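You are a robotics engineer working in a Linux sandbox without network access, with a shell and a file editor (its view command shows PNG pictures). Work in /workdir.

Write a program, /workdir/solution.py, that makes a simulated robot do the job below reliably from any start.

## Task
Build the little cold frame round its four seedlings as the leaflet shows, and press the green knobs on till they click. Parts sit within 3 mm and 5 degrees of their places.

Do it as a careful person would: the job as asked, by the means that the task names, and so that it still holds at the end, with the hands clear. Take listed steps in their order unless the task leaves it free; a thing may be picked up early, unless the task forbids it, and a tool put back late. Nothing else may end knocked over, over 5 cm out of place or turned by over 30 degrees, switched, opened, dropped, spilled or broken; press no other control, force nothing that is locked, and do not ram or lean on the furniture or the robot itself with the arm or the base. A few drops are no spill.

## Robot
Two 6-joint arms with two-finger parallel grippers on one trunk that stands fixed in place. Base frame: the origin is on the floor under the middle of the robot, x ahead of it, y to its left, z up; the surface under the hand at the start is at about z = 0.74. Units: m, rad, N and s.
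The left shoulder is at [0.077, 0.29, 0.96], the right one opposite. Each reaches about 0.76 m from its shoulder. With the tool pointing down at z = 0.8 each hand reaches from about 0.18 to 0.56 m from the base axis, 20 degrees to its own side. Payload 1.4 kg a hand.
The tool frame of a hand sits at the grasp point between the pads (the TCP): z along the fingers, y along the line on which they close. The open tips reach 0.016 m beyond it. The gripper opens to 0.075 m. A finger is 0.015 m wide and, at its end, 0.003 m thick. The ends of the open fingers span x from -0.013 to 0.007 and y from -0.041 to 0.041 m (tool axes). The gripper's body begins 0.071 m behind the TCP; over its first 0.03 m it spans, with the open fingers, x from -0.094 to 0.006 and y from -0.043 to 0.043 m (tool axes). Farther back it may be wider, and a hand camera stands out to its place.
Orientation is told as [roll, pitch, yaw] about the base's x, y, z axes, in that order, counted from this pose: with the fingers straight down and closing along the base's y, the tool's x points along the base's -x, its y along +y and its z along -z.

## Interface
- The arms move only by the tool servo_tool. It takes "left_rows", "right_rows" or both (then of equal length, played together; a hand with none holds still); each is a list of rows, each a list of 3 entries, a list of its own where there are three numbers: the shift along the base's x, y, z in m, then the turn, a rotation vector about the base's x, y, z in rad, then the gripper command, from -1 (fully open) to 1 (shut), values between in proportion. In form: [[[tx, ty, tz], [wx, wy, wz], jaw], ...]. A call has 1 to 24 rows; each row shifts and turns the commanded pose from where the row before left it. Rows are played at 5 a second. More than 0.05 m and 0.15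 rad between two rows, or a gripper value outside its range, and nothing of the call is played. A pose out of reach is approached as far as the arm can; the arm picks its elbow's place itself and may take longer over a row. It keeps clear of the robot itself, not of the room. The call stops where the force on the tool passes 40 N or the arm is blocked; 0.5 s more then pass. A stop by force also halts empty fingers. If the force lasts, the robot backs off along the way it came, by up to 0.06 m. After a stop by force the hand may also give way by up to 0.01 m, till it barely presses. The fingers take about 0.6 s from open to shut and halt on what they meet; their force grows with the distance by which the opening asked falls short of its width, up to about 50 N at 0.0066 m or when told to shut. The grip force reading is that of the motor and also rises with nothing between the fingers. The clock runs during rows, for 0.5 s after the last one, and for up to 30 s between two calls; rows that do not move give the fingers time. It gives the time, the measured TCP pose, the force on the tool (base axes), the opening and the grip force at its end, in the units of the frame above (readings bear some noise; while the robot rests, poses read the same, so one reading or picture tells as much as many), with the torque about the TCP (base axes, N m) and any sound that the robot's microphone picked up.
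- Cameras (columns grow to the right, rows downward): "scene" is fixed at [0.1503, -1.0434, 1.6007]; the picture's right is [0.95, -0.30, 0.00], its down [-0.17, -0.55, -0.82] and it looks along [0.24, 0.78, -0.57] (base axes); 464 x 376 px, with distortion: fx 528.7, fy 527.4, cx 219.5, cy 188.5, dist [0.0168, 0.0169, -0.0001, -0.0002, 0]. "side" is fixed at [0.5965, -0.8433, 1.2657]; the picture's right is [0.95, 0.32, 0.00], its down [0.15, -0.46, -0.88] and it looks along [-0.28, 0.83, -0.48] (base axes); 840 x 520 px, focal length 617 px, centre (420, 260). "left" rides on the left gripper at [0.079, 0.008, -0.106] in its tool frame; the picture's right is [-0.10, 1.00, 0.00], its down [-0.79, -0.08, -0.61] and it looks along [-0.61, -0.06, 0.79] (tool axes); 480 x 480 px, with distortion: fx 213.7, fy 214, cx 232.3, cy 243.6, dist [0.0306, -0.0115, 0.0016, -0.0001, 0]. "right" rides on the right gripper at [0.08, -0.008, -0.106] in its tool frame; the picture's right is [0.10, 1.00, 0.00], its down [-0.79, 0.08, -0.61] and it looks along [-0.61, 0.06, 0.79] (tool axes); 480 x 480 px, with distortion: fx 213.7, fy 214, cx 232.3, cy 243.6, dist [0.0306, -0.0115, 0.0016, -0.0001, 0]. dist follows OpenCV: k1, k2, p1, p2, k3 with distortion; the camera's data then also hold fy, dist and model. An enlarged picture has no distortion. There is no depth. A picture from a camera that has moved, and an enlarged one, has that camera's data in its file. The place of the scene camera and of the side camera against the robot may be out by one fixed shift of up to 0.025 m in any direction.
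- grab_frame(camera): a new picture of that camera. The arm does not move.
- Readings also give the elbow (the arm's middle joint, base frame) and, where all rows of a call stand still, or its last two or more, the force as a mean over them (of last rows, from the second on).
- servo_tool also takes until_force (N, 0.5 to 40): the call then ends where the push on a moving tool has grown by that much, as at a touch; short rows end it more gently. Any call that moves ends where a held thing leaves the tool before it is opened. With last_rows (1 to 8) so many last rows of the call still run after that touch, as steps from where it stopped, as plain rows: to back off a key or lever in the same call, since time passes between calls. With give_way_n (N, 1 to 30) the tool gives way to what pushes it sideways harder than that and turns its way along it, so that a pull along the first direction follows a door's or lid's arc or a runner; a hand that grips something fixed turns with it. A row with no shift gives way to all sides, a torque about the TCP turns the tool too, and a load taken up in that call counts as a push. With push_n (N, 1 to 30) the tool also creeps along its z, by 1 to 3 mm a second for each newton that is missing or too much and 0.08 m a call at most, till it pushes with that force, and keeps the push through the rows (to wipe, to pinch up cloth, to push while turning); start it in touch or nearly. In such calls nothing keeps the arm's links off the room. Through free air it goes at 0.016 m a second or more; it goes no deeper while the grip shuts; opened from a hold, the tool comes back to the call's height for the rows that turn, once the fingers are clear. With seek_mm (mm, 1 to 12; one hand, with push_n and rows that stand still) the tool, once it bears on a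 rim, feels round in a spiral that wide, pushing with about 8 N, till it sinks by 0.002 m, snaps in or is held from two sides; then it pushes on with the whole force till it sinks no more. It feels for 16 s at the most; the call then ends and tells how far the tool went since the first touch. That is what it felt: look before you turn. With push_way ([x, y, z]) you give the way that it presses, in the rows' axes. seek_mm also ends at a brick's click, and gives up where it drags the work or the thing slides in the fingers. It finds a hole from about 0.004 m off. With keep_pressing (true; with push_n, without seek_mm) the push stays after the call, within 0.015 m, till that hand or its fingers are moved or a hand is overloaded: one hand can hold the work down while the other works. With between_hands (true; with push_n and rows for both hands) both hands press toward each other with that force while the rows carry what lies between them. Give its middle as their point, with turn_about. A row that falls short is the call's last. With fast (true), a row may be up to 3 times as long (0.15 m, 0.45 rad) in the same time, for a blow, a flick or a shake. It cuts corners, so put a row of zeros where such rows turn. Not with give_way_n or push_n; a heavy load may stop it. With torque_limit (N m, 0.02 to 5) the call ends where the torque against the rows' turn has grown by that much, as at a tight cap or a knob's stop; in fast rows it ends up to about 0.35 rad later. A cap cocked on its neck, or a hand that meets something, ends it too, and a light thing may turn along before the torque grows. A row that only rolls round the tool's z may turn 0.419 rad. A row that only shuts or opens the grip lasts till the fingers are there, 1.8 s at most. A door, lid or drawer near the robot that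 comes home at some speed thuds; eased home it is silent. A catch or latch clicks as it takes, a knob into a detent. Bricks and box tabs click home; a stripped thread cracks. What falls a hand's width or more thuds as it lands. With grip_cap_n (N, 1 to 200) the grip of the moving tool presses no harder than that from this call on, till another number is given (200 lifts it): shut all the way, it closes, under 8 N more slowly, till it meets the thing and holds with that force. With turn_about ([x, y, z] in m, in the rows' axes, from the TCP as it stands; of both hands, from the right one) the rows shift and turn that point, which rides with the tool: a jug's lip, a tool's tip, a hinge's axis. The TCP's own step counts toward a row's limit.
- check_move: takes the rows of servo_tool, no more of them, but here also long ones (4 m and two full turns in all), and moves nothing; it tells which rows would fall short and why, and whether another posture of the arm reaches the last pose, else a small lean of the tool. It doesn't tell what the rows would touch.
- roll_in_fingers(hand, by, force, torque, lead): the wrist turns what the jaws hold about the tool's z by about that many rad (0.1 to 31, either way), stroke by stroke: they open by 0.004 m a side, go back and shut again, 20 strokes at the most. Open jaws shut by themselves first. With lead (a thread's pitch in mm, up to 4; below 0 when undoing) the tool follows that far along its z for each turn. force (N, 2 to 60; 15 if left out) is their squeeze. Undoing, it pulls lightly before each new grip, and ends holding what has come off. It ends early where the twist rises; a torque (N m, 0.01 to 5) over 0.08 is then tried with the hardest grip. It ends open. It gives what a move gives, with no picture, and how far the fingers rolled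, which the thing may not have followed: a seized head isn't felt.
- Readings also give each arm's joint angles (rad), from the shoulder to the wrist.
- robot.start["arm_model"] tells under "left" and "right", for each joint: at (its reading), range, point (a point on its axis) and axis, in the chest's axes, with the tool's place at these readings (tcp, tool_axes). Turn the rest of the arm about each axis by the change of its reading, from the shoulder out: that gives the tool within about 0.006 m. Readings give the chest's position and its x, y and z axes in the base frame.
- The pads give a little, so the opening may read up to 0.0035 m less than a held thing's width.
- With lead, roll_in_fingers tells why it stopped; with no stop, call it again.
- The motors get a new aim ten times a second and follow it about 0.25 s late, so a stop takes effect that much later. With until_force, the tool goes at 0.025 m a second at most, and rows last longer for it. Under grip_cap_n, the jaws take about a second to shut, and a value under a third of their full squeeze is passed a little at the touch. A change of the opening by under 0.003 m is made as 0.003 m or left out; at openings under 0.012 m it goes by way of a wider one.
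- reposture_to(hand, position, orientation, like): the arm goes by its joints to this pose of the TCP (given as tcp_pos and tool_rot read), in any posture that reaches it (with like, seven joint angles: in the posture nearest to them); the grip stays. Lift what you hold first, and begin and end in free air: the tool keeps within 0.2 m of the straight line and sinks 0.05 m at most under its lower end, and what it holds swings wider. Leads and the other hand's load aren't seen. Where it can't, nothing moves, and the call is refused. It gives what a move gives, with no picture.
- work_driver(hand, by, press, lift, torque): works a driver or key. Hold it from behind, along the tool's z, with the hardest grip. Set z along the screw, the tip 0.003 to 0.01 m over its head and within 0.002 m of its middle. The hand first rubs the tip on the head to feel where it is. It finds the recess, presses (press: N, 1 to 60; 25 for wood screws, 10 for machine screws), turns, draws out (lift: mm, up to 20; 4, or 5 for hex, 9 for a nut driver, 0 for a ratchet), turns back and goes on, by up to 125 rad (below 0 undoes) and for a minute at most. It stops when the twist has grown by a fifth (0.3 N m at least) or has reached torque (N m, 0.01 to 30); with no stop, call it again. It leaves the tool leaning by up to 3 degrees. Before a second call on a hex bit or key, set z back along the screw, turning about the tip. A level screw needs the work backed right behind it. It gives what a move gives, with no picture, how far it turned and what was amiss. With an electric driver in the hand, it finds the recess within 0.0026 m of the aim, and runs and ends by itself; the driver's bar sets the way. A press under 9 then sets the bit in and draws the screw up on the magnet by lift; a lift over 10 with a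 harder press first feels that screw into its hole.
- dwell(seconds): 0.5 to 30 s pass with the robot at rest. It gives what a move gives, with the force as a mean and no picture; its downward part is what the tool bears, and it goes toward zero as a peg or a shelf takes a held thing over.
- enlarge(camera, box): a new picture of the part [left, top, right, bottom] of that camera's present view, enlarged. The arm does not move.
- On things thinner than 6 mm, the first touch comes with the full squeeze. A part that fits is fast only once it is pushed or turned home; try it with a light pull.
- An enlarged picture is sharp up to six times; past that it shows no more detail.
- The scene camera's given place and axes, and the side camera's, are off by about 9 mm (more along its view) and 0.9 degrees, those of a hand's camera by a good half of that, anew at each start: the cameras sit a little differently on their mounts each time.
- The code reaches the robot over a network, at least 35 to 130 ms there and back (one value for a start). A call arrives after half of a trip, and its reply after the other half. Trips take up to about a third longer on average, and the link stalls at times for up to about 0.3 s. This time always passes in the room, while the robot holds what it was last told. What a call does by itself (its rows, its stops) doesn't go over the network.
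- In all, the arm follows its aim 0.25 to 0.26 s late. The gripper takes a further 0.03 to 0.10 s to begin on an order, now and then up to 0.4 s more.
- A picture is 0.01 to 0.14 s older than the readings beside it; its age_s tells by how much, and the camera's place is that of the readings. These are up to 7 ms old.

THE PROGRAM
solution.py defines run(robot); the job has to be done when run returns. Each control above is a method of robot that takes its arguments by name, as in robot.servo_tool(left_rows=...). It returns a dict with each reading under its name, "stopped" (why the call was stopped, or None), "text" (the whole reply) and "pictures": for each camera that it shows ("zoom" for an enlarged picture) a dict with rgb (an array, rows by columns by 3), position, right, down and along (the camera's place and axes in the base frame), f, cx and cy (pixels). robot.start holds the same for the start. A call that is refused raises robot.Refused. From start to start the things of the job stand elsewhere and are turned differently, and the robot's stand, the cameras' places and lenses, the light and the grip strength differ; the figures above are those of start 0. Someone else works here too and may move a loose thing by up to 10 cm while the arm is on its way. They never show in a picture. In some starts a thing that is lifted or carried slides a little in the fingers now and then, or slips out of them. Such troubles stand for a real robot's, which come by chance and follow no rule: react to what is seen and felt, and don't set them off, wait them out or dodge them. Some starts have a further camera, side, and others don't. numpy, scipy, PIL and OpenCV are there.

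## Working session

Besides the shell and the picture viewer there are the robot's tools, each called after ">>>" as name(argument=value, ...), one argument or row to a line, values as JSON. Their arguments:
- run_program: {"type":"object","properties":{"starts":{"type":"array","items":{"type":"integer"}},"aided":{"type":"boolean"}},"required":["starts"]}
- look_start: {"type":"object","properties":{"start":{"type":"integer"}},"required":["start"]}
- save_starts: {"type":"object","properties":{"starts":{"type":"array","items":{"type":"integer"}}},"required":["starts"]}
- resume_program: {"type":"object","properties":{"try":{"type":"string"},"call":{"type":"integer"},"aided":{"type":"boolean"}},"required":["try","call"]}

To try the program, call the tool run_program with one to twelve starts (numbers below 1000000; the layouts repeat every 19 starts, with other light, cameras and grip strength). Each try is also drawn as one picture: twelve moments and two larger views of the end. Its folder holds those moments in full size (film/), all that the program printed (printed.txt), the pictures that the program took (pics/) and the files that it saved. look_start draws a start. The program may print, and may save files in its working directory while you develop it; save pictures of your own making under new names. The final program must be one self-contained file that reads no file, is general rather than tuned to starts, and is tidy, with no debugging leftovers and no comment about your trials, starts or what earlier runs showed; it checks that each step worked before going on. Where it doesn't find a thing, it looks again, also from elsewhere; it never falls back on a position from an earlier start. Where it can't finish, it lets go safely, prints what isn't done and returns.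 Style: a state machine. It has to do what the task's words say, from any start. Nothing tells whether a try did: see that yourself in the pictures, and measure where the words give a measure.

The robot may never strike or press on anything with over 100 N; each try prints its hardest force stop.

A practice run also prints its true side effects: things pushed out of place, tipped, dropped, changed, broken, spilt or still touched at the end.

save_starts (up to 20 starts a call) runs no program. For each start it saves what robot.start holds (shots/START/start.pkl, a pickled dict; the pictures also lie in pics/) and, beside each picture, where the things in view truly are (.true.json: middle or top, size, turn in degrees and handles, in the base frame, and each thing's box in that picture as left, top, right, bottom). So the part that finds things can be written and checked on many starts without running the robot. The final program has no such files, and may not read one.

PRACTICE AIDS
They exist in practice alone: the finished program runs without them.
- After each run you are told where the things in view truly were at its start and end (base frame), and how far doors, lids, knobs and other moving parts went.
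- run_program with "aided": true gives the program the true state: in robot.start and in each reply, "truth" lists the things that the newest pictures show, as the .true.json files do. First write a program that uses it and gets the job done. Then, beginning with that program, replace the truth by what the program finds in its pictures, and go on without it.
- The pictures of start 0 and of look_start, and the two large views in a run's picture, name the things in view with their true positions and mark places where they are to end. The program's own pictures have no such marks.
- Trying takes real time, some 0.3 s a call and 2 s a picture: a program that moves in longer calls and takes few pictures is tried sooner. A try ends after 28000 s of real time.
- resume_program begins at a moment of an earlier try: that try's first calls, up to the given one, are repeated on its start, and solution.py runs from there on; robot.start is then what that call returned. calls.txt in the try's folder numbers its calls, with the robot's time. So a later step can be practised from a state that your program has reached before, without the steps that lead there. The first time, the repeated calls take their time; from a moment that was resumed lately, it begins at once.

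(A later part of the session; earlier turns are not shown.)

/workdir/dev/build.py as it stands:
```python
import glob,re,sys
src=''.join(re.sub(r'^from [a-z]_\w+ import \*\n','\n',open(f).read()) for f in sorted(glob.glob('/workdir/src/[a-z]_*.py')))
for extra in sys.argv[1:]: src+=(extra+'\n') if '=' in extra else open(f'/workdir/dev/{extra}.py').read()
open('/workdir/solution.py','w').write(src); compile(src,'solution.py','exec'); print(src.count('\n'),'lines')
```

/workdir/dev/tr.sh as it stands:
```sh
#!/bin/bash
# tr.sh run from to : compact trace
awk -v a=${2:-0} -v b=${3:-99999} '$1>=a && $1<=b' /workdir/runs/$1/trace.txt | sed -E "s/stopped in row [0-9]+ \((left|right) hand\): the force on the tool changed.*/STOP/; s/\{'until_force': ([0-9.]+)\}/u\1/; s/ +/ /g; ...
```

```bash
cd /workdir; W=170 bash dev/tr.sh 020_start10 | tail -n +151 | grep -v " rows " | head -70; cd dev; python build.py suffix; rm -rf /workdir/src_021; cp -r /workdir/src /workdir/src_021; df -h /workdir | tail -1
```

```text
777 fit 33 measure knob [0.58 0.8 0. 0.11 0.17] frame 1.3/0.2 hand 0.6/0.1 hand 1.1/0.1 knob 0.7/1.1
777 off [ 0.35 -0.58 -0.16] [ 0.97 0.44 -0. ] miss 0.7
777 STATE choose
777 STATE grasp left lid [339.08 -35.94 740. ] to [444. 110. 864.] tilt 20
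780 fit 34 sight lid [0.95] hand 0.6/0.2 lid 1.6/0.1
785 fit 35 sight lid [0.89] hand 0.9/0.2 lid 0.2/0.1
790 fit 36 sight lid [0.9] hand 0.4/0.1 lid 0.1/0.0
792 STATE carry
793 fit 37 carry lid [0.75] lid 1.1/0.3
795 STATE insert
797 fit 38 measure lid [0.52 0.68 0.58 0. 0.44 0.53] frame 0.3/0.5 hand 0.9/0.3 hand 0.3/0.1 lid 1.2/0.7
797 off [-0.46 -2.58 46.97] [-0. 0.01 0.06] miss 2.7
802 fit 39 measure lid [0.61 0.49 0.59 0. 0.55 0.53] frame 1.2/0.0 hand 2.4/0.5 hand 1.0/0.1 lid 0.9/0.5
802 off [0.41 2.69 7.71] [-0.25 0.02 -0.19] miss 2.9
806 fit 40 measure lid [0.61 0.52 0.59 0. 0.52 0.53] frame 0.5/0.0 hand 1.6/0.6 hand 0.7/0.1 lid 0.3/0.2
806 off [-0.54 -0.91 7.09] [-0.5 0.21 -0.16] miss 1.2
810 fit 41 measure lid [0.58 0.47 0.6 0. 0.54 0.52] frame 0.4/0.0 hand 0.7/0.6 hand 0.4/0.1 lid 0.3/0.1
810 off [ 0.25 -0.23 8.72] [ 0.11 -0.2 0.06] miss 0.4
814 fit 42 measure lid [0.81 0.61 0.62 0. 0.48 0.54] frame 1.0/0.0 hand 1.7/0.8 hand 0.9/0.2 lid 0.3/0.5
814 off [-0.16 0.5 0.92] [-0.31 0.35 -0.04] miss 0.6
814 STATE release
816 STATE verify
818 fit 43 measure lid [0.85 0.58 0.66 0. 0.56 0.53] frame 0.6/0.0 hand 0.9/1.0 hand 0.5/0.1 lid 1.1/0.5
818 off [-0.17 0.6 0.88] [-0.39 0.33 0.03] miss 0.7
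818 STATE choose
818 STATE grasp left lid [ 383.06 -129.84 740. ] to [447. 196. 864.] tilt 20
821 fit 44 sight lid [0.95] hand 0.5/0.2 lid 1.2/0.1
826 fit 45 sight lid [0.87] hand 0.7/0.1 lid 0.6/0.1
828 STATE carry
829 fit 46 carry lid [0.74] lid 0.6/0.1
831 STATE insert
833 fit 47 measure lid [0.49 0.74 0.41 0.56 0. 0.55] frame 2.4/0.1 hand 0.9/0.3 hand 1.1/0.2 lid 1.5/0.5
833 off [ 2.29 -2.38 41.98] [ 0.08 -0.3 0.31] miss 3.6
838 fit 48 measure lid [0.59 0.71 0.46 0.58 0. 0.51] frame 0.6/0.1 hand 1.0/0.4 hand 1.4/0.4 lid 0.3/0.2
838 off [-0.81 -1.55 9.83] [-0.21 0.07 -0.02] miss 1.8
842 fit 49 measure lid [0.6 0.68 0.36 0.54 0. 0.54] frame 0.4/0.1 hand 1.3/0.4 hand 0.3/0.1 lid 0.3/0.0
842 off [-0. -0.84 8.27] [-0.17 0. -0.47] miss 1.3
845 fit 50 measure lid [0.62 0.57 0.28 0.6 0. 0.63] frame 0.2/0.2 hand 1.4/0.9 hand 0.3/0.2 lid 0.8/0.5
845 off [-0.44 0.24 7.39] [-0.27 0.02 -0.39] miss 0.9
849 fit 51 measure lid [0.81 0.55 0.35 0.57 0. 0.64] frame 0.3/0.1 hand 1.0/0.7 hand 0.8/0.2 lid 0.2/0.8
849 off [ 0.01 -0.08 1.39] [-0.45 0.41 -0.43] miss 0.5
849 STATE release
851 STATE verify
853 fit 52 measure lid [0.84 0.71 0.44 0.53 0. 0.62] frame 0.6/0.4 hand 1.4/0.4 hand 2.0/0.7 lid 0.9/0.5
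853 off [ 0.46 -0.16 0.8 ] [ 0.3 0.37 -0.1 ] miss 0.6
853 STATE choose
853 STATE inspect
857 fit 53 inspect lid [0.74 0.79 0.64 0.46 0.36 0.54] frame 1.3/0.2 hand 0.5/0.4 hand 0.5/0.4 lid 1.1/1.2
859 fit 54 inspect lid [0.75 0.79 0.64 0.47 0.37 0.54] frame 0.1/0.0 hand 0.2/0.0 hand 0.2/0.1 lid 0.6/0.5
859 STATE finish
2007 lines
/dev/vda        252G   13G   69G  16% /
```

>>> run_program(
  starts=[16,17,18,19,20,21,22,23,24,25,26,27],
)

```text
start 16: the program ran to its end; ended at 862 s after 836 calls; force stops 0; side effects: none; picture: runs/021_start16/film.png
truly, at the start (base frame, m): frame base middle [0.429, 0.036, 0.751], turned -177.0 degrees; potted seedling middle [0.402, -0.134, 0.776], turned -78.0 degrees; potted seedling middle [0.371, -0.323, 0.776], turned -18.0 degrees; potted seedling middle [0.369, -0.226, 0.776], turned 72.0 degrees; potted seedling middle [0.259, -0.411, 0.776], turned 162.0 degrees; corner post middle [0.514, -0.116, 0.814], turned 179.0 degrees; corner post middle [0.513, -0.172, 0.814], turned 89.0 degrees; corner post middle [0.512, -0.228, 0.814], turned 179.0 degrees; corner post middle [0.511, -0.284, 0.814], turned 89.0 degrees; short pane middle [0.432, 0.255, 0.791], turned -92.0 degrees; short pane middle [0.472, 0.254, 0.791], turned -92.0 degrees; long pane middle [0.511, 0.252, 0.791], turned -92.0 degrees; long pane middle [0.551, 0.251, 0.791], turned -92.0 degrees; top frame middle [0.309, 0.309, 0.748], turned -88.0 degrees; frame lid middle [0.268, -0.123, 0.755], turned 84.0 degrees; frame lid middle [0.268, -0.228, 0.755], turned -96.0 degrees
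truly, at the end (base frame, m): frame base middle [0.429, 0.036, 0.751], turned -177.0 degrees; potted seedling middle [0.388, 0.004, 0.788], turned -14.0 degrees; potted seedling middle [0.387, 0.064, 0.788], turned -29.0 degrees; potted seedling middle [0.474, 0.009, 0.788], turned 61.0 degrees; potted seedling middle [0.47, 0.068, 0.788], turned -46.0 degrees; corner post middle [0.52, 0.106, 0.814], turned -177.0 degrees; corner post middle [0.337, -0.034, 0.814], turned 3.0 degrees; corner post middle [0.33, 0.096, 0.814], turned -87.0 degrees; corner post middle [0.527, -0.024, 0.814], turned 92.0 degrees; short pane middle [0.523, 0.042, 0.807], turned -87.0 degrees; short pane middle [0.333, 0.031, 0.807], turned -87.0 degrees; long pane middle [0.432, -0.029, 0.807], turned 3.0 degrees; long pane middle [0.426, 0.101, 0.807], turned 3.0 degrees; top frame middle [0.428, 0.036, 0.862], turned -177.0 degrees; frame lid middle [0.473, 0.039, 0.88], turned 3.0 degrees; frame lid middle [0.384, 0.034, 0.88], turned -177.0 degrees
541 grasp trouble: the frame is not where it should be
done {'pot': 4, 'post': 4, 'short pane': 2, 'long pane': 2, 'frame': 1, 'knob': 4, 'lid': 2} real 1315 cpu 59

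start 17: the program ran to its end; ended at 539 s after 392 calls; force stops 0; side effects: frame knob on the floor; picture: runs/021_start17/film.png
truly, at the start (base frame, m): frame base middle [0.489, 0.064, 0.751], turned -89.0 degrees; potted seedling middle [0.554, -0.385, 0.776], turned -47.0 degrees; potted seedling middle [0.461, -0.32, 0.776], turned -139.0 degrees; potted seedling middle [0.665, 0.059, 0.776], turned -13.0 degrees; potted seedling middle [0.37, -0.325, 0.776], turned -151.0 degrees; corner post middle [0.599, -0.104, 0.814], turned -172.0 degrees; corner post middle [0.607, -0.159, 0.814], turned 98.0 degrees; corner post middle [0.614, -0.215, 0.814], turned -172.0 degrees; corner post middle [0.622, -0.27, 0.814], turned 98.0 degrees; short pane middle [0.524, 0.274, 0.791], turned -73.0 degrees; short pane middle [0.562, 0.285, 0.791], turned -73.0 degrees; long pane middle [0.601, 0.297, 0.791], turned -73.0 degrees; long pane middle [0.639, 0.308, 0.791], turned -73.0 degrees; top frame middle [0.382, 0.368, 0.748], turned -95.0 degrees; frame lid middle [0.413, -0.125, 0.755], turned -77.0 degrees; frame lid middle [0.361, -0.227, 0.755], turned -94.0 degrees
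truly, at the end (base frame, m): frame base middle [0.45, 0.066, 0.751], turned -66.0 degrees; potted seedling middle [0.554, -0.385, 0.776], turned -47.0 degrees; potted seedling middle [0.461, -0.32, 0.776], turned -139.0 degrees; potted seedling middle [0.665, 0.059, 0.776], turned -13.0 degrees; potted seedling middle [0.37, -0.325, 0.776], turned -151.0 degrees; corner post middle [0.599, -0.104, 0.814], turned -172.0 degrees; corner post middle [0.607, -0.159, 0.814], turned 98.0 degrees; corner post middle [0.614, -0.215, 0.814], turned -172.0 degrees; corner post middle [0.622, -0.27, 0.814], turned 98.0 degrees; short pane middle [0.524, 0.274, 0.791], turned -73.0 degrees; short pane middle [0.562, 0.285, 0.791], turned -73.0 degrees; long pane middle [0.601, 0.297, 0.791], turned -73.0 degrees; long pane middle [0.639, 0.308, 0.791], turned -73.0 degrees; top frame middle [0.382, 0.368, 0.748], turned -95.0 degrees; frame lid middle [0.413, -0.125, 0.755], turned -77.0 degrees; frame lid middle [0.361, -0.227, 0.755], turned -94.0 degrees
102 verify trouble: the knob is not where it should be
126 survey trouble: a knob is not to be seen
152 survey trouble: a knob is not to be seen
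182 survey trouble: a knob is not to be seen
212 survey trouble: a knob is not to be seen
242 survey trouble: a knob is not to be seen
272 survey trouble: a knob is not to be seen
302 survey trouble: a knob is not to be seen
332 survey trouble: a knob is not to be seen
362 survey trouble: a knob is not to be seen
392 survey trouble: a knob is not to be seen
Stopped, since a knob is not to be seen. Not done: 4 x pot, 4 x post, 2 x short pane, 2 x long pane, 1 x frame, 4 x knob, 2 x lid.
done {'pot': 0, 'post': 0, 'short pane': 0, 'long pane': 0, 'frame': 0, 'knob': 0, 'lid': 0} real 564 cpu 46

start 18: the program ran to its end; ended at 1166 s after 1016 calls; force stops 0; side effects: none; picture: runs/021_start18/film.png
truly, at the start (base frame, m): frame base middle [0.443, 0.17, 0.751], turned -75.0 degrees; potted seedling middle [0.689, -0.199, 0.776], turned -45.0 degrees; potted seedling middle [0.427, -0.125, 0.776], turned -27.0 degrees; potted seedling middle [0.561, -0.296, 0.776], turned -134.0 degrees; potted seedling middle [0.339, -0.232, 0.776], turned 58.0 degrees; corner post middle [0.534, -0.02, 0.814], turned 175.0 degrees; corner post middle [0.529, -0.076, 0.814], turned 85.0 degrees; corner post middle [0.524, -0.132, 0.814], turned 175.0 degrees; corner post middle [0.52, -0.187, 0.814], turned 85.0 degrees; short pane middle [0.466, 0.423, 0.791], turned -83.0 degrees; short pane middle [0.505, 0.428, 0.791], turned -83.0 degrees; long pane middle [0.545, 0.432, 0.791], turned -83.0 degrees; long pane middle [0.585, 0.437, 0.791], turned -83.0 degrees; top frame middle [0.33, 0.438, 0.748], turned -91.0 degrees; frame lid middle [0.453, -0.293, 0.755], turned 1.0 degrees; frame lid middle [0.312, -0.101, 0.755], turned -158.0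 degrees
truly, at the end (base frame, m): frame base middle [0.446, 0.17, 0.751], turned -76.0 degrees; potted seedling middle [0.485, 0.136, 0.788], turned 13.0 degrees; potted seedling middle [0.406, 0.202, 0.788], turned 17.0 degrees; potted seedling middle [0.426, 0.122, 0.788], turned -87.0 degrees; potted seedling middle [0.466, 0.218, 0.788], turned 71.0 degrees; corner post middle [0.6, 0.036, 0.751], turned 9.0 degrees; corner post middle [0.406, 0.062, 0.814], turned 14.0 degrees; corner post middle [0.359, 0.246, 0.814], turned -76.0 degrees; corner post middle [0.583, 0.329, 0.751], turned 99.0 degrees; short pane middle [0.468, 0.078, 0.807], turned -166.0 degrees; short pane middle [0.422, 0.261, 0.807], turned -167.0 degrees; long pane middle [0.541, 0.422, 0.791], turned -106.0 degrees; long pane middle [0.556, 0.197, 0.765], turned 105.0 degrees; top frame middle [0.33, 0.438, 0.748], turned -91.0 degrees; frame lid middle [0.453, -0.293, 0.755], turned 1.0 degrees; frame lid middle [0.312, -0.101, 0.755], turned -158.0 degrees
578 verify trouble: the long pane is not in its place
657 verify trouble: the long pane is not in its place
692 grasp trouble: the long pane is not where it should be
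734 grasp trouble: the long pane is not where it should be
773 grasp trouble: the long pane is not where it should be
812 grasp trouble: the long pane is not where it should be
851 grasp trouble: the long pane is not where it should be
893 grasp trouble: the long pane is not where it should be
932 grasp trouble: the long pane is not where it should be
971 grasp trouble: the long pane is not where it should be
1013 grasp trouble: the long pane is not where it should be
Stopped, since the long pane is not where it should be. Not done: 2 x long pane, 1 x frame, 4 x knob, 2 x lid.
done {'pot': 4, 'post': 4, 'short pane': 2, 'long pane': 0, 'frame': 0, 'knob': 0, 'lid': 0} real 1440 cpu 89

start 19: the program ran to its end; ended at 697 s after 538 calls; force stops 0; side effects: none; picture: runs/021_start19/film.png
truly, at the start (base frame, m): frame base middle [0.434, 0.069, 0.751], turned -81.0 degrees; potted seedling middle [0.565, -0.408, 0.776], turned 4.0 degrees; potted seedling middle [0.555, -0.266, 0.776], turned 143.0 degrees; potted seedling middle [0.723, -0.251, 0.776], turned -22.0 degrees; potted seedling middle [0.365, -0.383, 0.776], turned 34.0 degrees; corner post middle [0.425, -0.125, 0.814], turned -166.0 degrees; corner post middle [0.438, -0.179, 0.814], turned 104.0 degrees; corner post middle [0.452, -0.234, 0.814], turned -166.0 degrees; corner post middle [0.466, -0.288, 0.814], turned 104.0 degrees; short pane middle [0.516, 0.361, 0.791], turned -91.0 degrees; short pane middle [0.556, 0.36, 0.791], turned -91.0 degrees; long pane middle [0.596, 0.36, 0.791], turned -91.0 degrees; long pane middle [0.636, 0.359, 0.791], turned -91.0 degrees; top frame middle [0.354, 0.36, 0.748], turned -88.0 degrees; frame lid middle [0.301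, -0.135, 0.755], turned -85.0 degrees; frame lid middle [0.317, -0.232, 0.755], turned -85.0 degrees
truly, at the end (base frame, m): frame base middle [0.434, 0.069, 0.751], turned -81.0 degrees; potted seedling middle [0.411, 0.021, 0.788], turned 57.0 degrees; potted seedling middle [0.471, 0.033, 0.788], turned -103.0 degrees; potted seedling middle [0.398, 0.107, 0.788], turned -28.0 degrees; potted seedling middle [0.452, -0.406, 0.762], turned 1.0 degrees; corner post middle [0.425, -0.125, 0.814], turned -166.0 degrees; corner post middle [0.438, -0.179, 0.814], turned 104.0 degrees; corner post middle [0.452, -0.234, 0.814], turned -166.0 degrees; corner post middle [0.466, -0.288, 0.814], turned 104.0 degrees; short pane middle [0.516, 0.361, 0.791], turned -91.0 degrees; short pane middle [0.556, 0.36, 0.791], turned -91.0 degrees; long pane middle [0.596, 0.36, 0.791], turned -91.0 degrees; long pane middle [0.636, 0.359, 0.791], turned -91.0 degrees; top frame middle [0.354, 0.36, 0.748], turned -88.0 degrees; frame lid middle [0.301, -0.135, 0.755], turned -85.0 degrees; frame lid middle [0.317, -0.232, 0.755], turned -85.0 degrees
96 carry trouble: the right arm was stopped on its way: stopped in row 5 (right hand): the held thing left the tool; the commanded pose is now the measured one
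225 choose trouble: no grasp gets a pot to its place
256 choose trouble: no grasp gets a pot to its place
291 choose trouble: no grasp gets a pot to its place
326 choose trouble: no grasp gets a pot to its place
361 choose trouble: no grasp gets a pot to its place
396 choose trouble: no grasp gets a pot to its place
431 choose trouble: no grasp gets a pot to its place
466 choose trouble: no grasp gets a pot to its place
501 choose trouble: no grasp gets a pot to its place
536 choose trouble: no grasp gets a pot to its place
Stopped, since no grasp gets a pot to its place. Not done: 1 x pot, 4 x post, 2 x short pane, 2 x long pane, 1 x frame, 4 x knob, 2 x lid.
done {'pot': 3, 'post': 0, 'short pane': 0, 'long pane': 0, 'frame': 0, 'knob': 0, 'lid': 0} real 759 cpu 57

start 20: the program ran to its end; ended at 855 s after 872 calls; force stops 0; side effects: none; picture: runs/021_start20/film.png
truly, at the start (base frame, m): frame base middle [0.456, 0.121, 0.751], turned -91.0 degrees; potted seedling middle [0.489, -0.288, 0.776], turned -95.0 degrees; potted seedling middle [0.687, -0.217, 0.776], turned -49.0 degrees; potted seedling middle [0.296, -0.261, 0.776], turned -7.0 degrees; potted seedling middle [0.393, -0.256, 0.776], turned -18.0 degrees; corner post middle [0.512, -0.052, 0.814], turned -173.0 degrees; corner post middle [0.519, -0.107, 0.814], turned 97.0 degrees; corner post middle [0.526, -0.163, 0.814], turned -173.0 degrees; corner post middle [0.532, -0.218, 0.814], turned 97.0 degrees; short pane middle [0.473, 0.392, 0.791], turned -98.0 degrees; short pane middle [0.512, 0.386, 0.791], turned -98.0 degrees; long pane middle [0.552, 0.381, 0.791], turned -98.0 degrees; long pane middle [0.592, 0.375, 0.791], turned -98.0 degrees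; top frame middle [0.329, 0.396, 0.748], turned -80.0 degrees; frame lid middle [0.34, -0.062, 0.755], turned -86.0 degrees; frame lid middle [0.28, -0.159, 0.755], turned 92.0 degrees
truly, at the end (base frame, m): frame base middle [0.456, 0.121, 0.751], turned -91.0 degrees; potted seedling middle [0.487, 0.078, 0.788], turned -50.0 degrees; potted seedling middle [0.428, 0.165, 0.788], turned -94.0 degrees; potted seedling middle [0.486, 0.162, 0.788], turned 38.0 degrees; potted seedling middle [0.427, 0.08, 0.788], turned 73.0 degrees; corner post middle [0.523, 0.215, 0.814], turned 179.0 degrees; corner post middle [0.39, 0.027, 0.814], turned 0.0 degrees; corner post middle [0.392, 0.217, 0.814], turned -91.0 degrees; corner post middle [0.52, 0.025, 0.814], turned 90.0 degrees; short pane middle [0.456, 0.026, 0.807], turned 180.0 degrees; short pane middle [0.458, 0.216, 0.807], turned 179.0 degrees; long pane middle [0.391, 0.122, 0.807], turned 89.0 degrees; long pane middle [0.522, 0.12, 0.807], turned 89.0 degrees; top frame middle [0.457, 0.121, 0.862], turned -91.0 degrees; frame lid middle [0.458, 0.166, 0.88], turned -91.0 degrees; frame lid middle [0.455, 0.078, 0.88], turned 89.0 degrees
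done {'pot': 4, 'post': 4, 'short pane': 2, 'long pane': 2, 'frame': 1, 'knob': 4, 'lid': 2} real 1332 cpu 65

start 21: the program ran to its end; ended at 771 s after 798 calls; force stops 0; side effects: none; picture: runs/021_start21/film.png
truly, at the start (base frame, m): frame base middle [0.355, 0.015, 0.751], turned -91.0 degrees; potted seedling middle [0.616, -0.165, 0.776], turned 34.0 degrees; potted seedling middle [0.415, -0.152, 0.776], turned 13.0 degrees; potted seedling middle [0.361, -0.423, 0.776], turned 114.0 degrees; potted seedling middle [0.385, -0.286, 0.776], turned -63.0 degrees; corner post middle [0.496, -0.118, 0.814], turned 179.0 degrees; corner post middle [0.495, -0.174, 0.814], turned 89.0 degrees; corner post middle [0.494, -0.23, 0.814], turned 179.0 degrees; corner post middle [0.494, -0.286, 0.814], turned 89.0 degrees; short pane middle [0.426, 0.301, 0.791], turned -73.0 degrees; short pane middle [0.465, 0.312, 0.791], turned -73.0 degrees; long pane middle [0.503, 0.324, 0.791], turned -73.0 degrees; long pane middle [0.541, 0.335, 0.791], turned -73.0 degrees; top frame middle [0.275, 0.298, 0.748], turned -89.0 degrees; frame lid middle [0.277, -0.185, 0.755], turned -91.0 degrees; frame lid middle [0.283, -0.312, 0.755], turned -97.0 degrees
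truly, at the end (base frame, m): frame base middle [0.355, 0.015, 0.751], turned -91.0 degrees; potted seedling middle [0.384, -0.028, 0.788], turned 64.0 degrees; potted seedling middle [0.324, -0.028, 0.788], turned -33.0 degrees; potted seedling middle [0.324, 0.058, 0.788], turned 142.0 degrees; potted seedling middle [0.386, 0.057, 0.788], turned -64.0 degrees; corner post middle [0.421, 0.109, 0.814], turned 179.0 degrees; corner post middle [0.288, -0.08, 0.814], turned -1.0 degrees; corner post middle [0.291, 0.111, 0.814], turned -91.0 degrees; corner post middle [0.419, -0.081, 0.814], turned 89.0 degrees; short pane middle [0.353, -0.08, 0.807], turned -1.0 degrees; short pane middle [0.356, 0.11, 0.807], turned -1.0 degrees; long pane middle [0.42, 0.013, 0.807], turned -91.0 degrees; long pane middle [0.289, 0.015, 0.807], turned -91.0 degrees; top frame middle [0.355, 0.015, 0.862], turned -91.0 degrees; frame lid middle [0.355, 0.059, 0.88], turned -90.0 degrees; frame lid middle [0.356, -0.03, 0.88], turned -91.0 degrees
done {'pot': 4, 'post': 4, 'short pane': 2, 'long pane': 2, 'frame': 1, 'knob': 4, 'lid': 2} real 1154 cpu 54

start 22: the program ran to its end; ended at 825 s after 767 calls; force stops 0; side effects: none; picture: runs/021_start22/film.png
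truly, at the start (base frame, m): frame base middle [0.429, 0.229, 0.751], turned 87.0 degrees; potted seedling middle [0.393, -0.159, 0.776], turned 50.0 degrees; potted seedling middle [0.294, -0.194, 0.776], turned -172.0 degrees; potted seedling middle [0.263, 0.199, 0.776], turned 179.0 degrees; potted seedling middle [0.41, -0.248, 0.776], turned 82.0 degrees; corner post middle [0.521, 0.061, 0.814], turned -178.0 degrees; corner post middle [0.522, 0.005, 0.814], turned 92.0 degrees; corner post middle [0.524, -0.051, 0.814], turned -178.0 degrees; corner post middle [0.526, -0.107, 0.814], turned 92.0 degrees; short pane middle [0.449, 0.51, 0.791], turned -79.0 degrees; short pane middle [0.488, 0.518, 0.791], turned -79.0 degrees; long pane middle [0.527, 0.526, 0.791], turned -79.0 degrees; long pane middle [0.566, 0.533, 0.791], turned -79.0 degrees; top frame middle [0.317, 0.506, 0.748], turned -91.0 degrees; frame lid middle [0.272, 0.036, 0.755], turned -87.0 degrees; frame lid middle [0.338, -0.065, 0.755], turned -95.0 degrees
truly, at the end (base frame, m): frame base middle [0.429, 0.229, 0.751], turned 87.0 degrees; potted seedling middle [0.457, 0.184, 0.788], turned 92.0 degrees; potted seedling middle [0.462, 0.268, 0.788], turned -115.0 degrees; potted seedling middle [0.402, 0.273, 0.788], turned -80.0 degrees; potted seedling middle [0.396, 0.19, 0.788], turned 168.0 degrees; corner post middle [0.369, 0.327, 0.814], turned -92.0 degrees; corner post middle [0.499, 0.32, 0.814], turned 177.0 degrees; corner post middle [0.488, 0.13, 0.814], turned 86.0 degrees; corner post middle [0.359, 0.138, 0.814], turned -5.0 degrees; short pane middle [0.423, 0.134, 0.807], turned 177.0 degrees; short pane middle [0.434, 0.324, 0.807], turned 176.0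 degrees; long pane middle [0.494, 0.225, 0.807], turned 87.0 degrees; long pane middle [0.365, 0.232, 0.807], turned 87.0 degrees; top frame middle [0.429, 0.229, 0.862], turned -93.0 degrees; frame lid middle [0.426, 0.185, 0.88], turned -93.0 degrees; frame lid middle [0.432, 0.273, 0.88], turned -93.0 degrees
done {'pot': 4, 'post': 4, 'short pane': 2, 'long pane': 2, 'frame': 1, 'knob': 4, 'lid': 2} real 1202 cpu 54

start 23: the program ran to its end; ended at 1094 s after 1138 calls; force stops 3, the hardest at 42 N; side effects: none; picture: runs/021_start23/film.png
truly, at the start (base frame, m): frame base middle [0.495, -0.064, 0.751], turned 170.0 degrees; potted seedling middle [0.29, -0.175, 0.776], turned 77.0 degrees; potted seedling middle [0.412, -0.44, 0.776], turned 84.0 degrees; potted seedling middle [0.589, -0.512, 0.776], turned 102.0 degrees; potted seedling middle [0.471, -0.286, 0.776], turned -92.0 degrees; corner post middle [0.54, -0.211, 0.814], turned 180.0 degrees; corner post middle [0.54, -0.267, 0.814], turned 90.0 degrees; corner post middle [0.54, -0.323, 0.814], turned 180.0 degrees; corner post middle [0.54, -0.379, 0.814], turned 90.0 degrees; short pane middle [0.492, 0.261, 0.791], turned -87.0 degrees; short pane middle [0.532, 0.263, 0.791], turned -87.0 degrees; long pane middle [0.572, 0.265, 0.791], turned -87.0 degrees; long pane middle [0.612, 0.267, 0.791], turned -87.0 degrees; top frame middle [0.374, 0.246, 0.748], turned -89.0 degrees; frame lid middle [0.363, -0.278, 0.755], turned -64.0 degrees; frame lid middle [0.315, -0.446, 0.755], turned -8.0 degrees
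truly, at the end (base frame, m): frame base middle [0.473, -0.061, 0.751], turned 167.0 degrees; potted seedling middle [0.506, -0.099, 0.788], turned -10.0 degrees; potted seedling middle [0.522, -0.041, 0.788], turned 177.0 degrees; potted seedling middle [0.425, -0.081, 0.788], turned 166.0 degrees; potted seedling middle [0.439, -0.022, 0.788], turned -59.0 degrees; corner post middle [0.58, -0.019, 0.814], turned 168.0 degrees; corner post middle [0.366, -0.104, 0.814], turned -13.0 degrees; corner post middle [0.479, 0.098, 0.751], turned 100.0 degrees; corner post middle [0.551, -0.146, 0.814], turned 77.0 degrees; short pane middle [0.565, -0.083, 0.807], turned -102.0 degrees; short pane middle [0.383, -0.041, 0.807], turned -106.0 degrees; long pane middle [0.459, -0.125, 0.807], turned -13.0 degrees; long pane middle [0.485, 0.001, 0.807], turned -12.0 degrees; top frame middle [0.473, -0.062, 0.862], turned 167.0 degrees; frame lid middle [0.363, -0.278, 0.755], turned -64.0 degrees; frame lid middle [0.315, -0.446, 0.755], turned -8.0 degrees
40 wake trouble: the arms are not calibrated
914 press trouble: the knob does not click
1012 press trouble: the knob does not click
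1014 carry trouble: the knob can not be brought to its place as it is held
1046 press trouble: the knob does not click
1048 carry trouble: the knob can not be brought to its place as it is held
1078 press trouble: the knob does not click
1080 carry trouble: the knob can not be brought to its place as it is held
1107 press trouble: the knob does not click
1109 carry trouble: the knob can not be brought to its place as it is held
1133 press trouble: the knob does not click
Stopped, since the knob does not click. Not done: 2 x knob, 2 x lid.
done {'pot': 4, 'post': 4, 'short pane': 2, 'long pane': 2, 'frame': 1, 'knob': 2, 'lid': 0} real 1791 cpu 77

start 24: the program ran to its end; ended at 1170 s after 1174 calls; force stops 0; side effects: none; picture: runs/021_start24/film.png
truly, at the start (base frame, m): frame base middle [0.44, -0.03, 0.751], turned -90.0 degrees; potted seedling middle [0.284, -0.124, 0.776], turned -68.0 degrees; potted seedling middle [0.322, -0.463, 0.776], turned 125.0 degrees; potted seedling middle [0.575, -0.082, 0.776], turned -176.0 degrees; potted seedling middle [0.563, -0.484, 0.776], turned 11.0 degrees; corner post middle [0.549, -0.187, 0.814], turned 177.0 degrees; corner post middle [0.546, -0.243, 0.814], turned 87.0 degrees; corner post middle [0.543, -0.299, 0.814], turned 177.0 degrees; corner post middle [0.54, -0.355, 0.814], turned 87.0 degrees; short pane middle [0.491, 0.2, 0.791], turned -54.0 degrees; short pane middle [0.523, 0.223, 0.791], turned -54.0 degrees; long pane middle [0.555, 0.247, 0.791], turned -54.0 degrees; long pane middle [0.588, 0.27, 0.791], turned -54.0 degrees; top frame middle [0.325, 0.225, 0.748], turned -90.0 degrees; frame lid middle [0.314, -0.225, 0.755], turned -119.0 degrees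; frame lid middle [0.441, -0.247, 0.755], turned 173.0 degrees
truly, at the end (base frame, m): frame base middle [0.44, -0.03, 0.751], turned -90.0 degrees; potted seedling middle [0.471, 0.011, 0.788], turned -37.0 degrees; potted seedling middle [0.469, -0.071, 0.788], turned 126.0 degrees; potted seedling middle [0.41, -0.072, 0.788], turned 169.0 degrees; potted seedling middle [0.408, 0.012, 0.788], turned 53.0 degrees; corner post middle [0.375, 0.065, 0.814], turned -90.0 degrees; corner post middle [0.375, -0.125, 0.814], turned 0.0 degrees; corner post middle [0.505, 0.065, 0.814], turned -180.0 degrees; corner post middle [0.505, -0.125, 0.814], turned 90.0 degrees; short pane middle [0.406, 0.297, 0.758], turned -69.0 degrees; short pane middle [0.526, 0.223, 0.791], turned -57.0 degrees; long pane middle [0.56, 0.245, 0.791], turned -58.0 degrees; long pane middle [0.593, 0.267, 0.791], turned -58.0 degrees; top frame middle [0.325, 0.225, 0.748], turned -90.0 degrees; frame lid middle [0.314, -0.225, 0.755], turned -119.0 degrees; frame lid middle [0.441, -0.247, 0.755], turned 173.0 degrees
69 carry trouble: the knob is not where it should be
183 grasp trouble: the knob is not where it should be
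220 grasp trouble: the knob is not where it should be
300 grasp trouble: the pot is not where it should be
916 insert trouble: the short pane does not go in
963 verify trouble: the short pane is not where it should be
1004 grasp trouble: the short pane is not where it should be
1050 grasp trouble: the short pane is not where it should be
1090 grasp trouble: the short pane is not where it should be
1130 grasp trouble: the short pane is not where it should be
1170 grasp trouble: the short pane is not where it should be
Stopped, since the short pane is not where it should be. Not done: 2 x short pane, 2 x long pane, 1 x frame, 4 x knob, 2 x lid.
done {'pot': 4, 'post': 4, 'short pane': 0, 'long pane': 0, 'frame': 0, 'knob': 0, 'lid': 0} real 1630 cpu 99

start 25: the program ran to its end; ended at 884 s after 859 calls; force stops 0; side effects: none; picture: runs/021_start25/film.png
truly, at the start (base frame, m): frame base middle [0.388, -0.001, 0.751], turned 0.0 degrees; potted seedling middle [0.213, -0.123, 0.776], turned -90.0 degrees; potted seedling middle [0.268, -0.198, 0.776], turned -28.0 degrees; potted seedling middle [0.337, -0.159, 0.776], turned 89.0 degrees; potted seedling middle [0.377, -0.404, 0.776], turned -131.0 degrees; corner post middle [0.502, -0.158, 0.814], turned -167.0 degrees; corner post middle [0.514, -0.213, 0.814], turned 103.0 degrees; corner post middle [0.527, -0.267, 0.814], turned -167.0 degrees; corner post middle [0.539, -0.322, 0.814], turned 103.0 degrees; short pane middle [0.436, 0.29, 0.791], turned -101.0 degrees; short pane middle [0.476, 0.283, 0.791], turned -101.0 degrees; long pane middle [0.515, 0.275, 0.791], turned -101.0 degrees; long pane middle [0.554, 0.268, 0.791], turned -101.0 degrees; top frame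 middle [0.275, 0.28, 0.748], turned -90.0 degrees; frame lid middle [0.226, -0.394, 0.755], turned -163.0 degrees; frame lid middle [0.386, -0.261, 0.755], turned -67.0 degrees
truly, at the end (base frame, m): frame base middle [0.388, -0.001, 0.751], turned 0.0 degrees; potted seedling middle [0.431, 0.028, 0.788], turned 121.0 degrees; potted seedling middle [0.431, -0.031, 0.788], turned -72.0 degrees; potted seedling middle [0.347, 0.03, 0.788], turned 45.0 degrees; potted seedling middle [0.347, -0.031, 0.788], turned -25.0 degrees; corner post middle [0.483, 0.064, 0.814], turned 180.0 degrees; corner post middle [0.293, -0.066, 0.814], turned 0.0 degrees; corner post middle [0.293, 0.064, 0.814], turned -90.0 degrees; corner post middle [0.483, -0.066, 0.814], turned 89.0 degrees; short pane middle [0.483, -0.001, 0.807], turned 90.0 degrees; short pane middle [0.293, -0.001, 0.807], turned 90.0 degrees; long pane middle [0.388, -0.066, 0.807], turned 180.0 degrees; long pane middle [0.389, 0.064, 0.807], turned 180.0 degrees; top frame middle [0.388, -0.001, 0.862], turned 180.0 degrees; frame lid middle [0.432, -0.001, 0.88], turned 0.0 degrees; frame lid middle [0.344, -0.002, 0.88], turned 0.0 degrees
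68 grasp trouble: the knob is not where it should be
done {'pot': 4, 'post': 4, 'short pane': 2, 'long pane': 2, 'frame': 1, 'knob': 4, 'lid': 2} real 1320 cpu 64

start 26: the program ran to its end; ended at 892 s after 845 calls; force stops 0; side effects: none; picture: runs/021_start26/film.png
truly, at the start (base frame, m): frame base middle [0.357, 0.051, 0.751], turned -84.0 degrees; potted seedling middle [0.224, -0.137, 0.776], turned 93.0 degrees; potted seedling middle [0.662, -0.294, 0.776], turned -33.0 degrees; potted seedling middle [0.393, -0.26, 0.776], turned -38.0 degrees; potted seedling middle [0.35, -0.405, 0.776], turned 34.0 degrees; corner post middle [0.502, -0.137, 0.814], turned 177.0 degrees; corner post middle [0.499, -0.193, 0.814], turned 87.0 degrees; corner post middle [0.496, -0.249, 0.814], turned 177.0 degrees; corner post middle [0.494, -0.305, 0.814], turned 87.0 degrees; short pane middle [0.434, 0.313, 0.791], turned -95.0 degrees; short pane middle [0.474, 0.31, 0.791], turned -95.0 degrees; long pane middle [0.514, 0.306, 0.791], turned -95.0 degrees; long pane middle [0.554, 0.303, 0.791], turned -95.0 degrees; top frame middle [0.298, 0.351, 0.748], turned -96.0 degrees; frame lid middle [0.363, -0.15, 0.755], turned -53.0 degrees; frame lid middle [0.261, -0.294, 0.755], turned -109.0 degrees
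truly, at the end (base frame, m): frame base middle [0.367, 0.057, 0.751], turned -79.0 degrees; potted seedling middle [0.387, 0.103, 0.788], turned 134.0 degrees; potted seedling middle [0.405, 0.021, 0.788], turned 53.0 degrees; potted seedling middle [0.345, 0.011, 0.788], turned -57.0 degrees; potted seedling middle [0.33, 0.092, 0.788], turned 30.0 degrees; corner post middle [0.449, -0.024, 0.814], turned 101.0 degrees; corner post middle [0.321, -0.048, 0.814], turned 11.0 degrees; corner post middle [0.285, 0.138, 0.814], turned -77.0 degrees; corner post middle [0.413, 0.163, 0.814], turned -169.0 degrees; short pane middle [0.385, -0.036, 0.807], turned -169.0 degrees; short pane middle [0.35, 0.151, 0.807], turned -170.0 degrees; long pane middle [0.431, 0.069, 0.807], turned 101.0 degrees; long pane middle [0.304, 0.045, 0.807], turned 101.0 degrees; top frame middle [0.367, 0.058, 0.862], turned -79.0 degrees; frame lid middle [0.363, -0.15, 0.755], turned -53.0 degrees; frame lid middle [0.261, -0.294, 0.755], turned -109.0 degrees
339 verify trouble: the short pane is not in its place
822 insert trouble: the knob does not go in
824 carry trouble: the knob can not be brought to its place as it is held
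826 carry trouble: the knob can not be brought to its place as it is held
828 carry trouble: the knob can not be brought to its place as it is held
830 carry trouble: the knob can not be brought to its place as it is held
832 carry trouble: the knob can not be brought to its place as it is held
834 carry trouble: the knob can not be brought to its place as it is held
836 carry trouble: the knob can not be brought to its place as it is held
838 carry trouble: the knob can not be brought to its place as it is held
840 carry trouble: the knob can not be brought to its place as it is held
Stopped, since the knob can not be brought to its place as it is held. Not done: 1 x knob, 2 x lid.
done {'pot': 4, 'post': 4, 'short pane': 2, 'long pane': 2, 'frame': 1, 'knob': 3, 'lid': 0} real 1386 cpu 56

start 27: the program ran to its end; ended at 879 s after 875 calls; force stops 0; side effects: none; picture: runs/021_start27/film.png
truly, at the start (base frame, m): frame base middle [0.44, 0.17, 0.751], turned -90.0 degrees; potted seedling middle [0.281, -0.294, 0.776], turned 114.0 degrees; potted seedling middle [0.411, -0.307, 0.776], turned 103.0 degrees; potted seedling middle [0.58, 0.183, 0.776], turned -65.0 degrees; potted seedling middle [0.629, -0.28, 0.776], turned 132.0 degrees; corner post middle [0.525, -0.054, 0.814], turned 164.0 degrees; corner post middle [0.51, -0.108, 0.814], turned 74.0 degrees; corner post middle [0.495, -0.162, 0.814], turned 164.0 degrees; corner post middle [0.48, -0.216, 0.814], turned 74.0 degrees; short pane middle [0.475, 0.482, 0.791], turned -95.0 degrees; short pane middle [0.515, 0.479, 0.791], turned -95.0 degrees; long pane middle [0.555, 0.475, 0.791], turned -95.0 degrees; long pane middle [0.594, 0.472, 0.791], turned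 -95.0 degrees; top frame middle [0.348, 0.446, 0.748], turned -89.0 degrees; frame lid middle [0.31, -0.027, 0.755], turned 22.0 degrees; frame lid middle [0.327, -0.176, 0.755], turned -10.0 degrees
truly, at the end (base frame, m): frame base middle [0.44, 0.17, 0.751], turned -90.0 degrees; potted seedling middle [0.469, 0.127, 0.788], turned 82.0 degrees; potted seedling middle [0.412, 0.213, 0.788], turned 100.0 degrees; potted seedling middle [0.47, 0.213, 0.788], turned -52.0 degrees; potted seedling middle [0.41, 0.127, 0.788], turned 161.0 degrees; corner post middle [0.505, 0.075, 0.814], turned 90.0 degrees; corner post middle [0.505, 0.265, 0.814], turned -180.0 degrees; corner post middle [0.375, 0.265, 0.814], turned -90.0 degrees; corner post middle [0.375, 0.075, 0.814], turned 0.0 degrees; short pane middle [0.44, 0.075, 0.807], turned -180.0 degrees; short pane middle [0.44, 0.265, 0.807], turned -180.0 degrees; long pane middle [0.505, 0.17, 0.807], turned 90.0 degrees; long pane middle [0.374, 0.171, 0.807], turned 90.0 degrees; top frame middle [0.44, 0.171, 0.862], turned -90.0 degrees; frame lid middle [0.44, 0.126, 0.88], turned 90.0 degrees; frame lid middle [0.441, 0.216, 0.88], turned 90.0 degrees
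done {'pot': 4, 'post': 4, 'short pane': 2, 'long pane': 2, 'frame': 1, 'knob': 4, 'lid': 2} real 1299 cpu 63
```

```bash
cd /workdir; cat dev/tr.sh; W=170 bash dev/tr.sh 021_start17 40 104
```

```text
#!/bin/bash
# tr.sh run from to : compact trace
awk -v a=${2:-0} -v b=${3:-99999} '$1>=a && $1<=b' /workdir/runs/$1/trace.txt | sed -E "s/stopped in row [0-9]+ \((left|right) hand\): the force on the tool changed.*/STOP/; s/\{'until_force': ([0-9.]+)\}/u\1/; s/ +/ /g; s/^ //; s/^([0-9]+) [0-9.]+ /\1 /" | cut -c1-${W:-150}
57 fit 1 find_again base [0.67] base 0.4/0.2
57 fit 2 find_again base [0.67] base 1.6/0.3
57 fit 3 find_again base [0.29] base 14.6/0.5
57 fit 4 find_again base [0.24] base 4.6/0.5
57 spot leaflet [[740.0, 109.0]]
57 spot frame [[391.0, 368.0]]
57 spot post rack [[615.0, -190.0]]
57 spot pane rack [[588.0, 289.0]]
57 spot lid [[418.0, -127.0], [366.0, -230.0]]
57 spot pot [[673.0, 55.0], [466.0, -326.0], [561.0, -393.0], [374.0, -328.0]]
57 spot knob [[536.0, -185.0], [342.0, 64.0], [369.0, 7.0], [315.0, 109.0]]
59 fit 5 check_rack post rack [0.83] post 2.6/1.1
59 fit 6 check_rack post rack [0.84] post 0.0/0.0
59 fit 7 check_rack post [0.89] post 0.2/0.2
59 fit 8 check_rack post [0.81] post 0.3/0.2
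59 fit 9 check_rack post [0.86] post 0.3/0.3
59 fit 10 check_rack post [0.8] post 0.5/0.4
61 fit 11 check_rack pane rack [0.64] pane 2.8/0.5
61 fit 12 check_rack pane rack [0.64] pane 0.0/0.0
61 fit 13 check_rack short pane [0.85] short 0.5/2.2
61 fit 14 check_rack short pane [0.73] short 0.5/2.2
61 fit 15 check_rack long pane [0.7] long 0.2/2.4
61 fit 16 check_rack long pane [0.65] long 0.1/2.5
61 STATE choose
61 STATE grasp left base [496.01 61.6 762. ] to [453. 62. 762.] tilt 20
63 fit 17 sight base [0.98] hand 1.0/0.2 base 0.4/0.2
64 l 3 rows u12 at [489.8, 113.5, 771.1] F [0.6, -0.8, 1.1] w 36.9 g 0.0 
65 fit 18 sight base [0.97] hand 0.6/0.1 base 0.4/0.1
66 l 1 rows {'grip_cap_n': 200} at [490.9, 112.2, 770.5] F [0.9, -0.6, -0.2] w 20.5 g 51.2 
66 STATE slide
68 l 1 rows {} at [428.9, 109.4, 767.8] F [0.9, 0.4, -0.3] w 36.7 g 0.2 
70 fit 19 sight base [0.97] hand 0.3/0.1 base 1.2/1.1
70 STATE choose
70 STATE grasp left base [457.58 62.33 762.03] to [453. 62. 762.] tilt 20
72 fit 20 sight base [0.97] hand 0.9/0.1 base 1.2/0.2
73 l 3 rows u12 at [431.7, 113.5, 770.2] F [-0.3, -1.0, 0.3] w 36.7 g 0.1 
74 l 1 rows u12 at [433.3, 112.2, 768.9] F [-1.6, 0.3, 0.5] w 36.7 g 0.0 
75 fit 21 sight base [0.97] hand 0.9/0.1 base 0.1/0.0
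76 l 1 rows {'grip_cap_n': 200} at [434.2, 111.0, 769.8] F [-0.2, -0.4, -0.6] w 20.5 g 50.9 
76 STATE slide
78 l 1 rows {} at [429.6, 108.9, 768.9] F [1.0, -0.4, -0.2] w 36.4 g 0.1 
80 fit 22 sight base [0.97] hand 0.2/0.1 base 2.8/1.4
80 STATE choose
80 STATE grasp left knob [342.18 64.08 740. ] to [270. -60. 740.] tilt 30
82 fit 23 sight knob [0.65] hand 2.0/0.4 knob 1.7/0.1
83 l 4 rows u12 at [335.0, 66.8, 763.0] F [0.1, 0.8, 0.5] w 36.4 g 0.0 
84 l 1 rows u12 at [335.2, 66.9, 760.4] F [-0.1, 0.3, 0.4] w 36.4 g 0.0 
85 fit 24 sight knob [0.51] hand 2.0/0.4 knob 0.5/0.0
86 l 1 rows {'grip_cap_n': 200} at [335.8, 66.9, 760.8] F [-1.1, 0.2, 0.3] w 20.0 g 51.6 
87 STATE carry
88 fit 25 carry knob [0.71] knob 1.7/0.6
89 STATE insert
90 fit 26 measure knob [0.7] knob 1.7/0.9
90 off [-0.76 1.2 68.98] [-0.27 -0.28 0.12] miss 1.4
91 l 4 rows u10 at [268.8, -51.4, 767.5] F [-0.3, 0.6, 0.1] w 20.0 g 51.2 
92 l 1 rows u10 at [268.6, -51.8, 766.2] F [0.7, -0.3, 0.0] w 20.0 g 51.0 
93 l 1 rows u10 at [268.6, -52.3, 766.2] F [0.6, 1.1, -0.2] w 20.0 g 51.0 
94 l 1 rows u10 at [269.0, -51.9, 766.1] F [0.3, -0.3, 1.1] w 20.0 g 50.9 
95 fit 27 measure knob [0.73] knob 0.2/0.7
95 off [ 0.72 -0.69 3.78] [ 0.5 0.4 -0.03] miss 1.0
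96 l 1 rows u8 at [267.4, -50.3, 759.3] F [0.0, 0.1, 0.9] w 20.0 g 51.4 
97 fit 28 measure knob [0.65] knob 0.7/1.3
97 off [-1.94 0.33 -4.05] [ 2.22 1.06 -0.25] miss 2.0
97 STATE release
98 l 1 rows {} at [267.3, -49.8, 758.5] F [-0.2, 0.7, 0.7] w 28.1 g 0.1 [('heard', 'thud')]
99 STATE verify
100 fit 29 measure knob [0.13] hand 1.4/0.2 knob 0.6/2.1
100 off [0. 0. 0.] [ 0. 0. -0.] miss 0.0
102 fit 30 measure knob [0.17] hand 2.6/0.3 knob 1.6/0.4
102 off [0. 0. 0.] [ 0. 0. -0.] miss 0.0
102 TROUBLE the knob is not where it should be
102 STATE recover
103 l 1 rows {} at [277.5, -44.4, 847.0] F [0.4, -0.2, -0.4] w 38.0 g 0.1 
104 STATE choose
104 STATE survey
```

```bash
cd /workdir; W=170 bash dev/tr.sh 021_start19 78 135; cat dev/fv.py
```

```text
78 r 1 rows u10 at [300.1, 41.1, 773.7] F [-1.6, -0.8, -0.4] w 20.0 g 49.7 
79 r 1 rows u10 at [298.7, 41.0, 772.2] F [0.4, -0.2, -0.3] w 20.0 g 50.0 
80 r 1 rows u10 at [298.3, 40.5, 771.5] F [0.3, 0.2, 0.2] w 20.0 g 49.9 
81 fit 22 measure knob [0.59] knob 1.1/0.6
81 off [-0.12 1.39 2.05] [0.19 0.63 0.28] miss 1.4
82 r 1 rows u8 at [298.6, 39.8, 767.6] F [-0.3, -1.5, 3.4] w 20.0 g 50.0 
83 fit 23 measure knob [0.71] knob 0.2/0.9
83 off [ 0.8 1.2 -1.59] [-0.52 0.88 0.16] miss 1.4
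83 STATE release
84 r 1 rows {} at [298.8, 40.7, 767.1] F [-1.1, -2.0, 1.2] w 28.0 g 0.1 
85 STATE verify
86 fit 24 measure knob [0.81] hand 1.0/0.1 knob 0.9/0.4
86 off [ 0.41 0.38 -0.68] [-0.31 0.21 0. ] miss 0.6
86 STATE choose
86 STATE grasp right pot [ 356.41 -389.77 740. ] to [468. 25. 752.] tilt 20
88 fit 25 sight pot [0.76] hand 1.0/0.4 pot 2.6/0.2
89 r 4 rows u12 at [362.5, -388.0, 784.9] F [-1.6, 0.3, 0.9] w 62.0 g 0.2 
90 r 1 rows u12 at [363.1, -388.7, 785.1] F [0.4, -0.1, 0.9] w 62.0 g 0.1 
91 r 1 rows u12 at [363.7, -388.8, 785.5] F [-1.3, -0.2, -0.4] w 62.0 g 0.2 
92 fit 26 sight pot [0.82] hand 1.6/0.2 pot 0.4/0.0
93 r 1 rows {'grip_cap_n': 10} at [364.0, -388.5, 785.5] F [0.1, -0.7, 0.4] w 44.0 g 13.4 
94 STATE carry
95 fit 27 carry pot [0.76] pot 1.8/1.6
96 r 14 rows {} at [504.5, -336.0, 920.0] F [-2.5, -0.1, -0.7] w 29.5 g 0.1 stopped in row 5 (right hand): the held thing left the tool; the commanded 
96 TROUBLE the right arm was stopped on its way: stopped in row 5 (right hand): the held thing left the tool; the commanded pose is now the measured one
96 STATE recover
97 r 1 rows {} at [504.5, -335.9, 920.0] F [-0.4, 0.0, -0.5] w 61.5 g 0.0 
98 STATE choose
98 STATE survey
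121 fit 28 find_again base [0.6] base 1.3/0.1
121 fit 29 find_again base [0.61] base 2.8/2.1
121 fit 30 find_again base [0.26] base 14.4/2.0
121 fit 31 find_again base [0.24] base 6.2/2.7
121 fit 32 find_again post rack [0.67] post 0.8/0.0
121 fit 33 find_again post rack [0.67] post 4.1/1.4
121 fit 34 find_again post rack [0.32] post 11.3/0.6
121 fit 35 find_again post rack [0.5] post 4.3/1.4
121 fit 36 find_again pane rack [0.57] pane 6.0/0.3
121 fit 37 find_again pane rack [0.57] pane 3.3/1.9
121 fit 38 find_again pane rack [0.38] pane 10.7/1.2
121 fit 39 find_again pane rack [0.27] pane 18.9/5.7
123 fit 40 check_rack post rack [0.97] post 1.3/0.0
123 fit 41 check_rack post rack [0.97] post 0.0/0.0
123 fit 42 check_rack post [0.93] post 0.2/0.2
123 fit 43 check_rack post [0.95] post 0.1/0.1
123 fit 44 check_rack post [0.93] post 0.1/0.1
123 fit 45 check_rack post [0.87] post 0.4/0.2
125 fit 46 check_rack pane rack [0.66] pane 6.1/0.2
125 fit 47 check_rack pane rack [0.65] pane 0.1/0.0
125 fit 48 check_rack short pane [0.82] short 0.4/0.3
125 fit 49 check_rack short pane [0.81] short 0.4/0.4
125 fit 50 check_rack long pane [0.83] long 0.4/0.3
125 fit 51 check_rack long pane [0.75] long 0.6/0.3
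125 STATE choose
125 STATE grasp right pot [ 549.11 -273.9 740. ] to [469. 25. 752.] tilt 20
127 fit 52 sight pot [0.84] hand 0.8/0.8 pot 1.5/0.4
128 r 4 rows u12 at [555.9, -263.1, 788.8] F [0.1, -0.2, 1.3] w 62.2 g 0.0 
129 r 1 rows u12 at [556.0, -264.7, 786.5] F [0.0, -0.3, 0.8] w 62.2 g 0.1 
130 fit 53 sight pot [0.85] hand 0.7/0.2 pot 0.5/0.0
131 r 1 rows {'grip_cap_n': 10} at [556.1, -265.4, 786.2] F [0.6, 0.2, 0.4] w 44.5 g 6.1 
132 STATE carry
133 fit 54 carry pot [0.68] pot 0.9/0.5
135 STATE insert
import sys,cv2,numpy as np
ims=[cv2.imread('/workdir/runs/%s/fits/%04d.jpg'%(sys.argv[1],int(k))) for k in sys.argv[2:]]
cells=[im[:,i:i+480] for im in ims for i in range(0,im.shape[1],480)]
cols=4 if len(cells)>4 else 2
while len(cells)%cols: cells.append(cells[0]*0)
out=np.vstack([np.hstack(cells[i:i+cols]) for i in range(0,len(cells),cols)])
if cols==2: out=cv2.resize(out,None,fx=1.6,fy=1.6,interpolation=cv2.INTER_CUBIC)
cv2.imwrite('/workdir/view/a.png',out)
```

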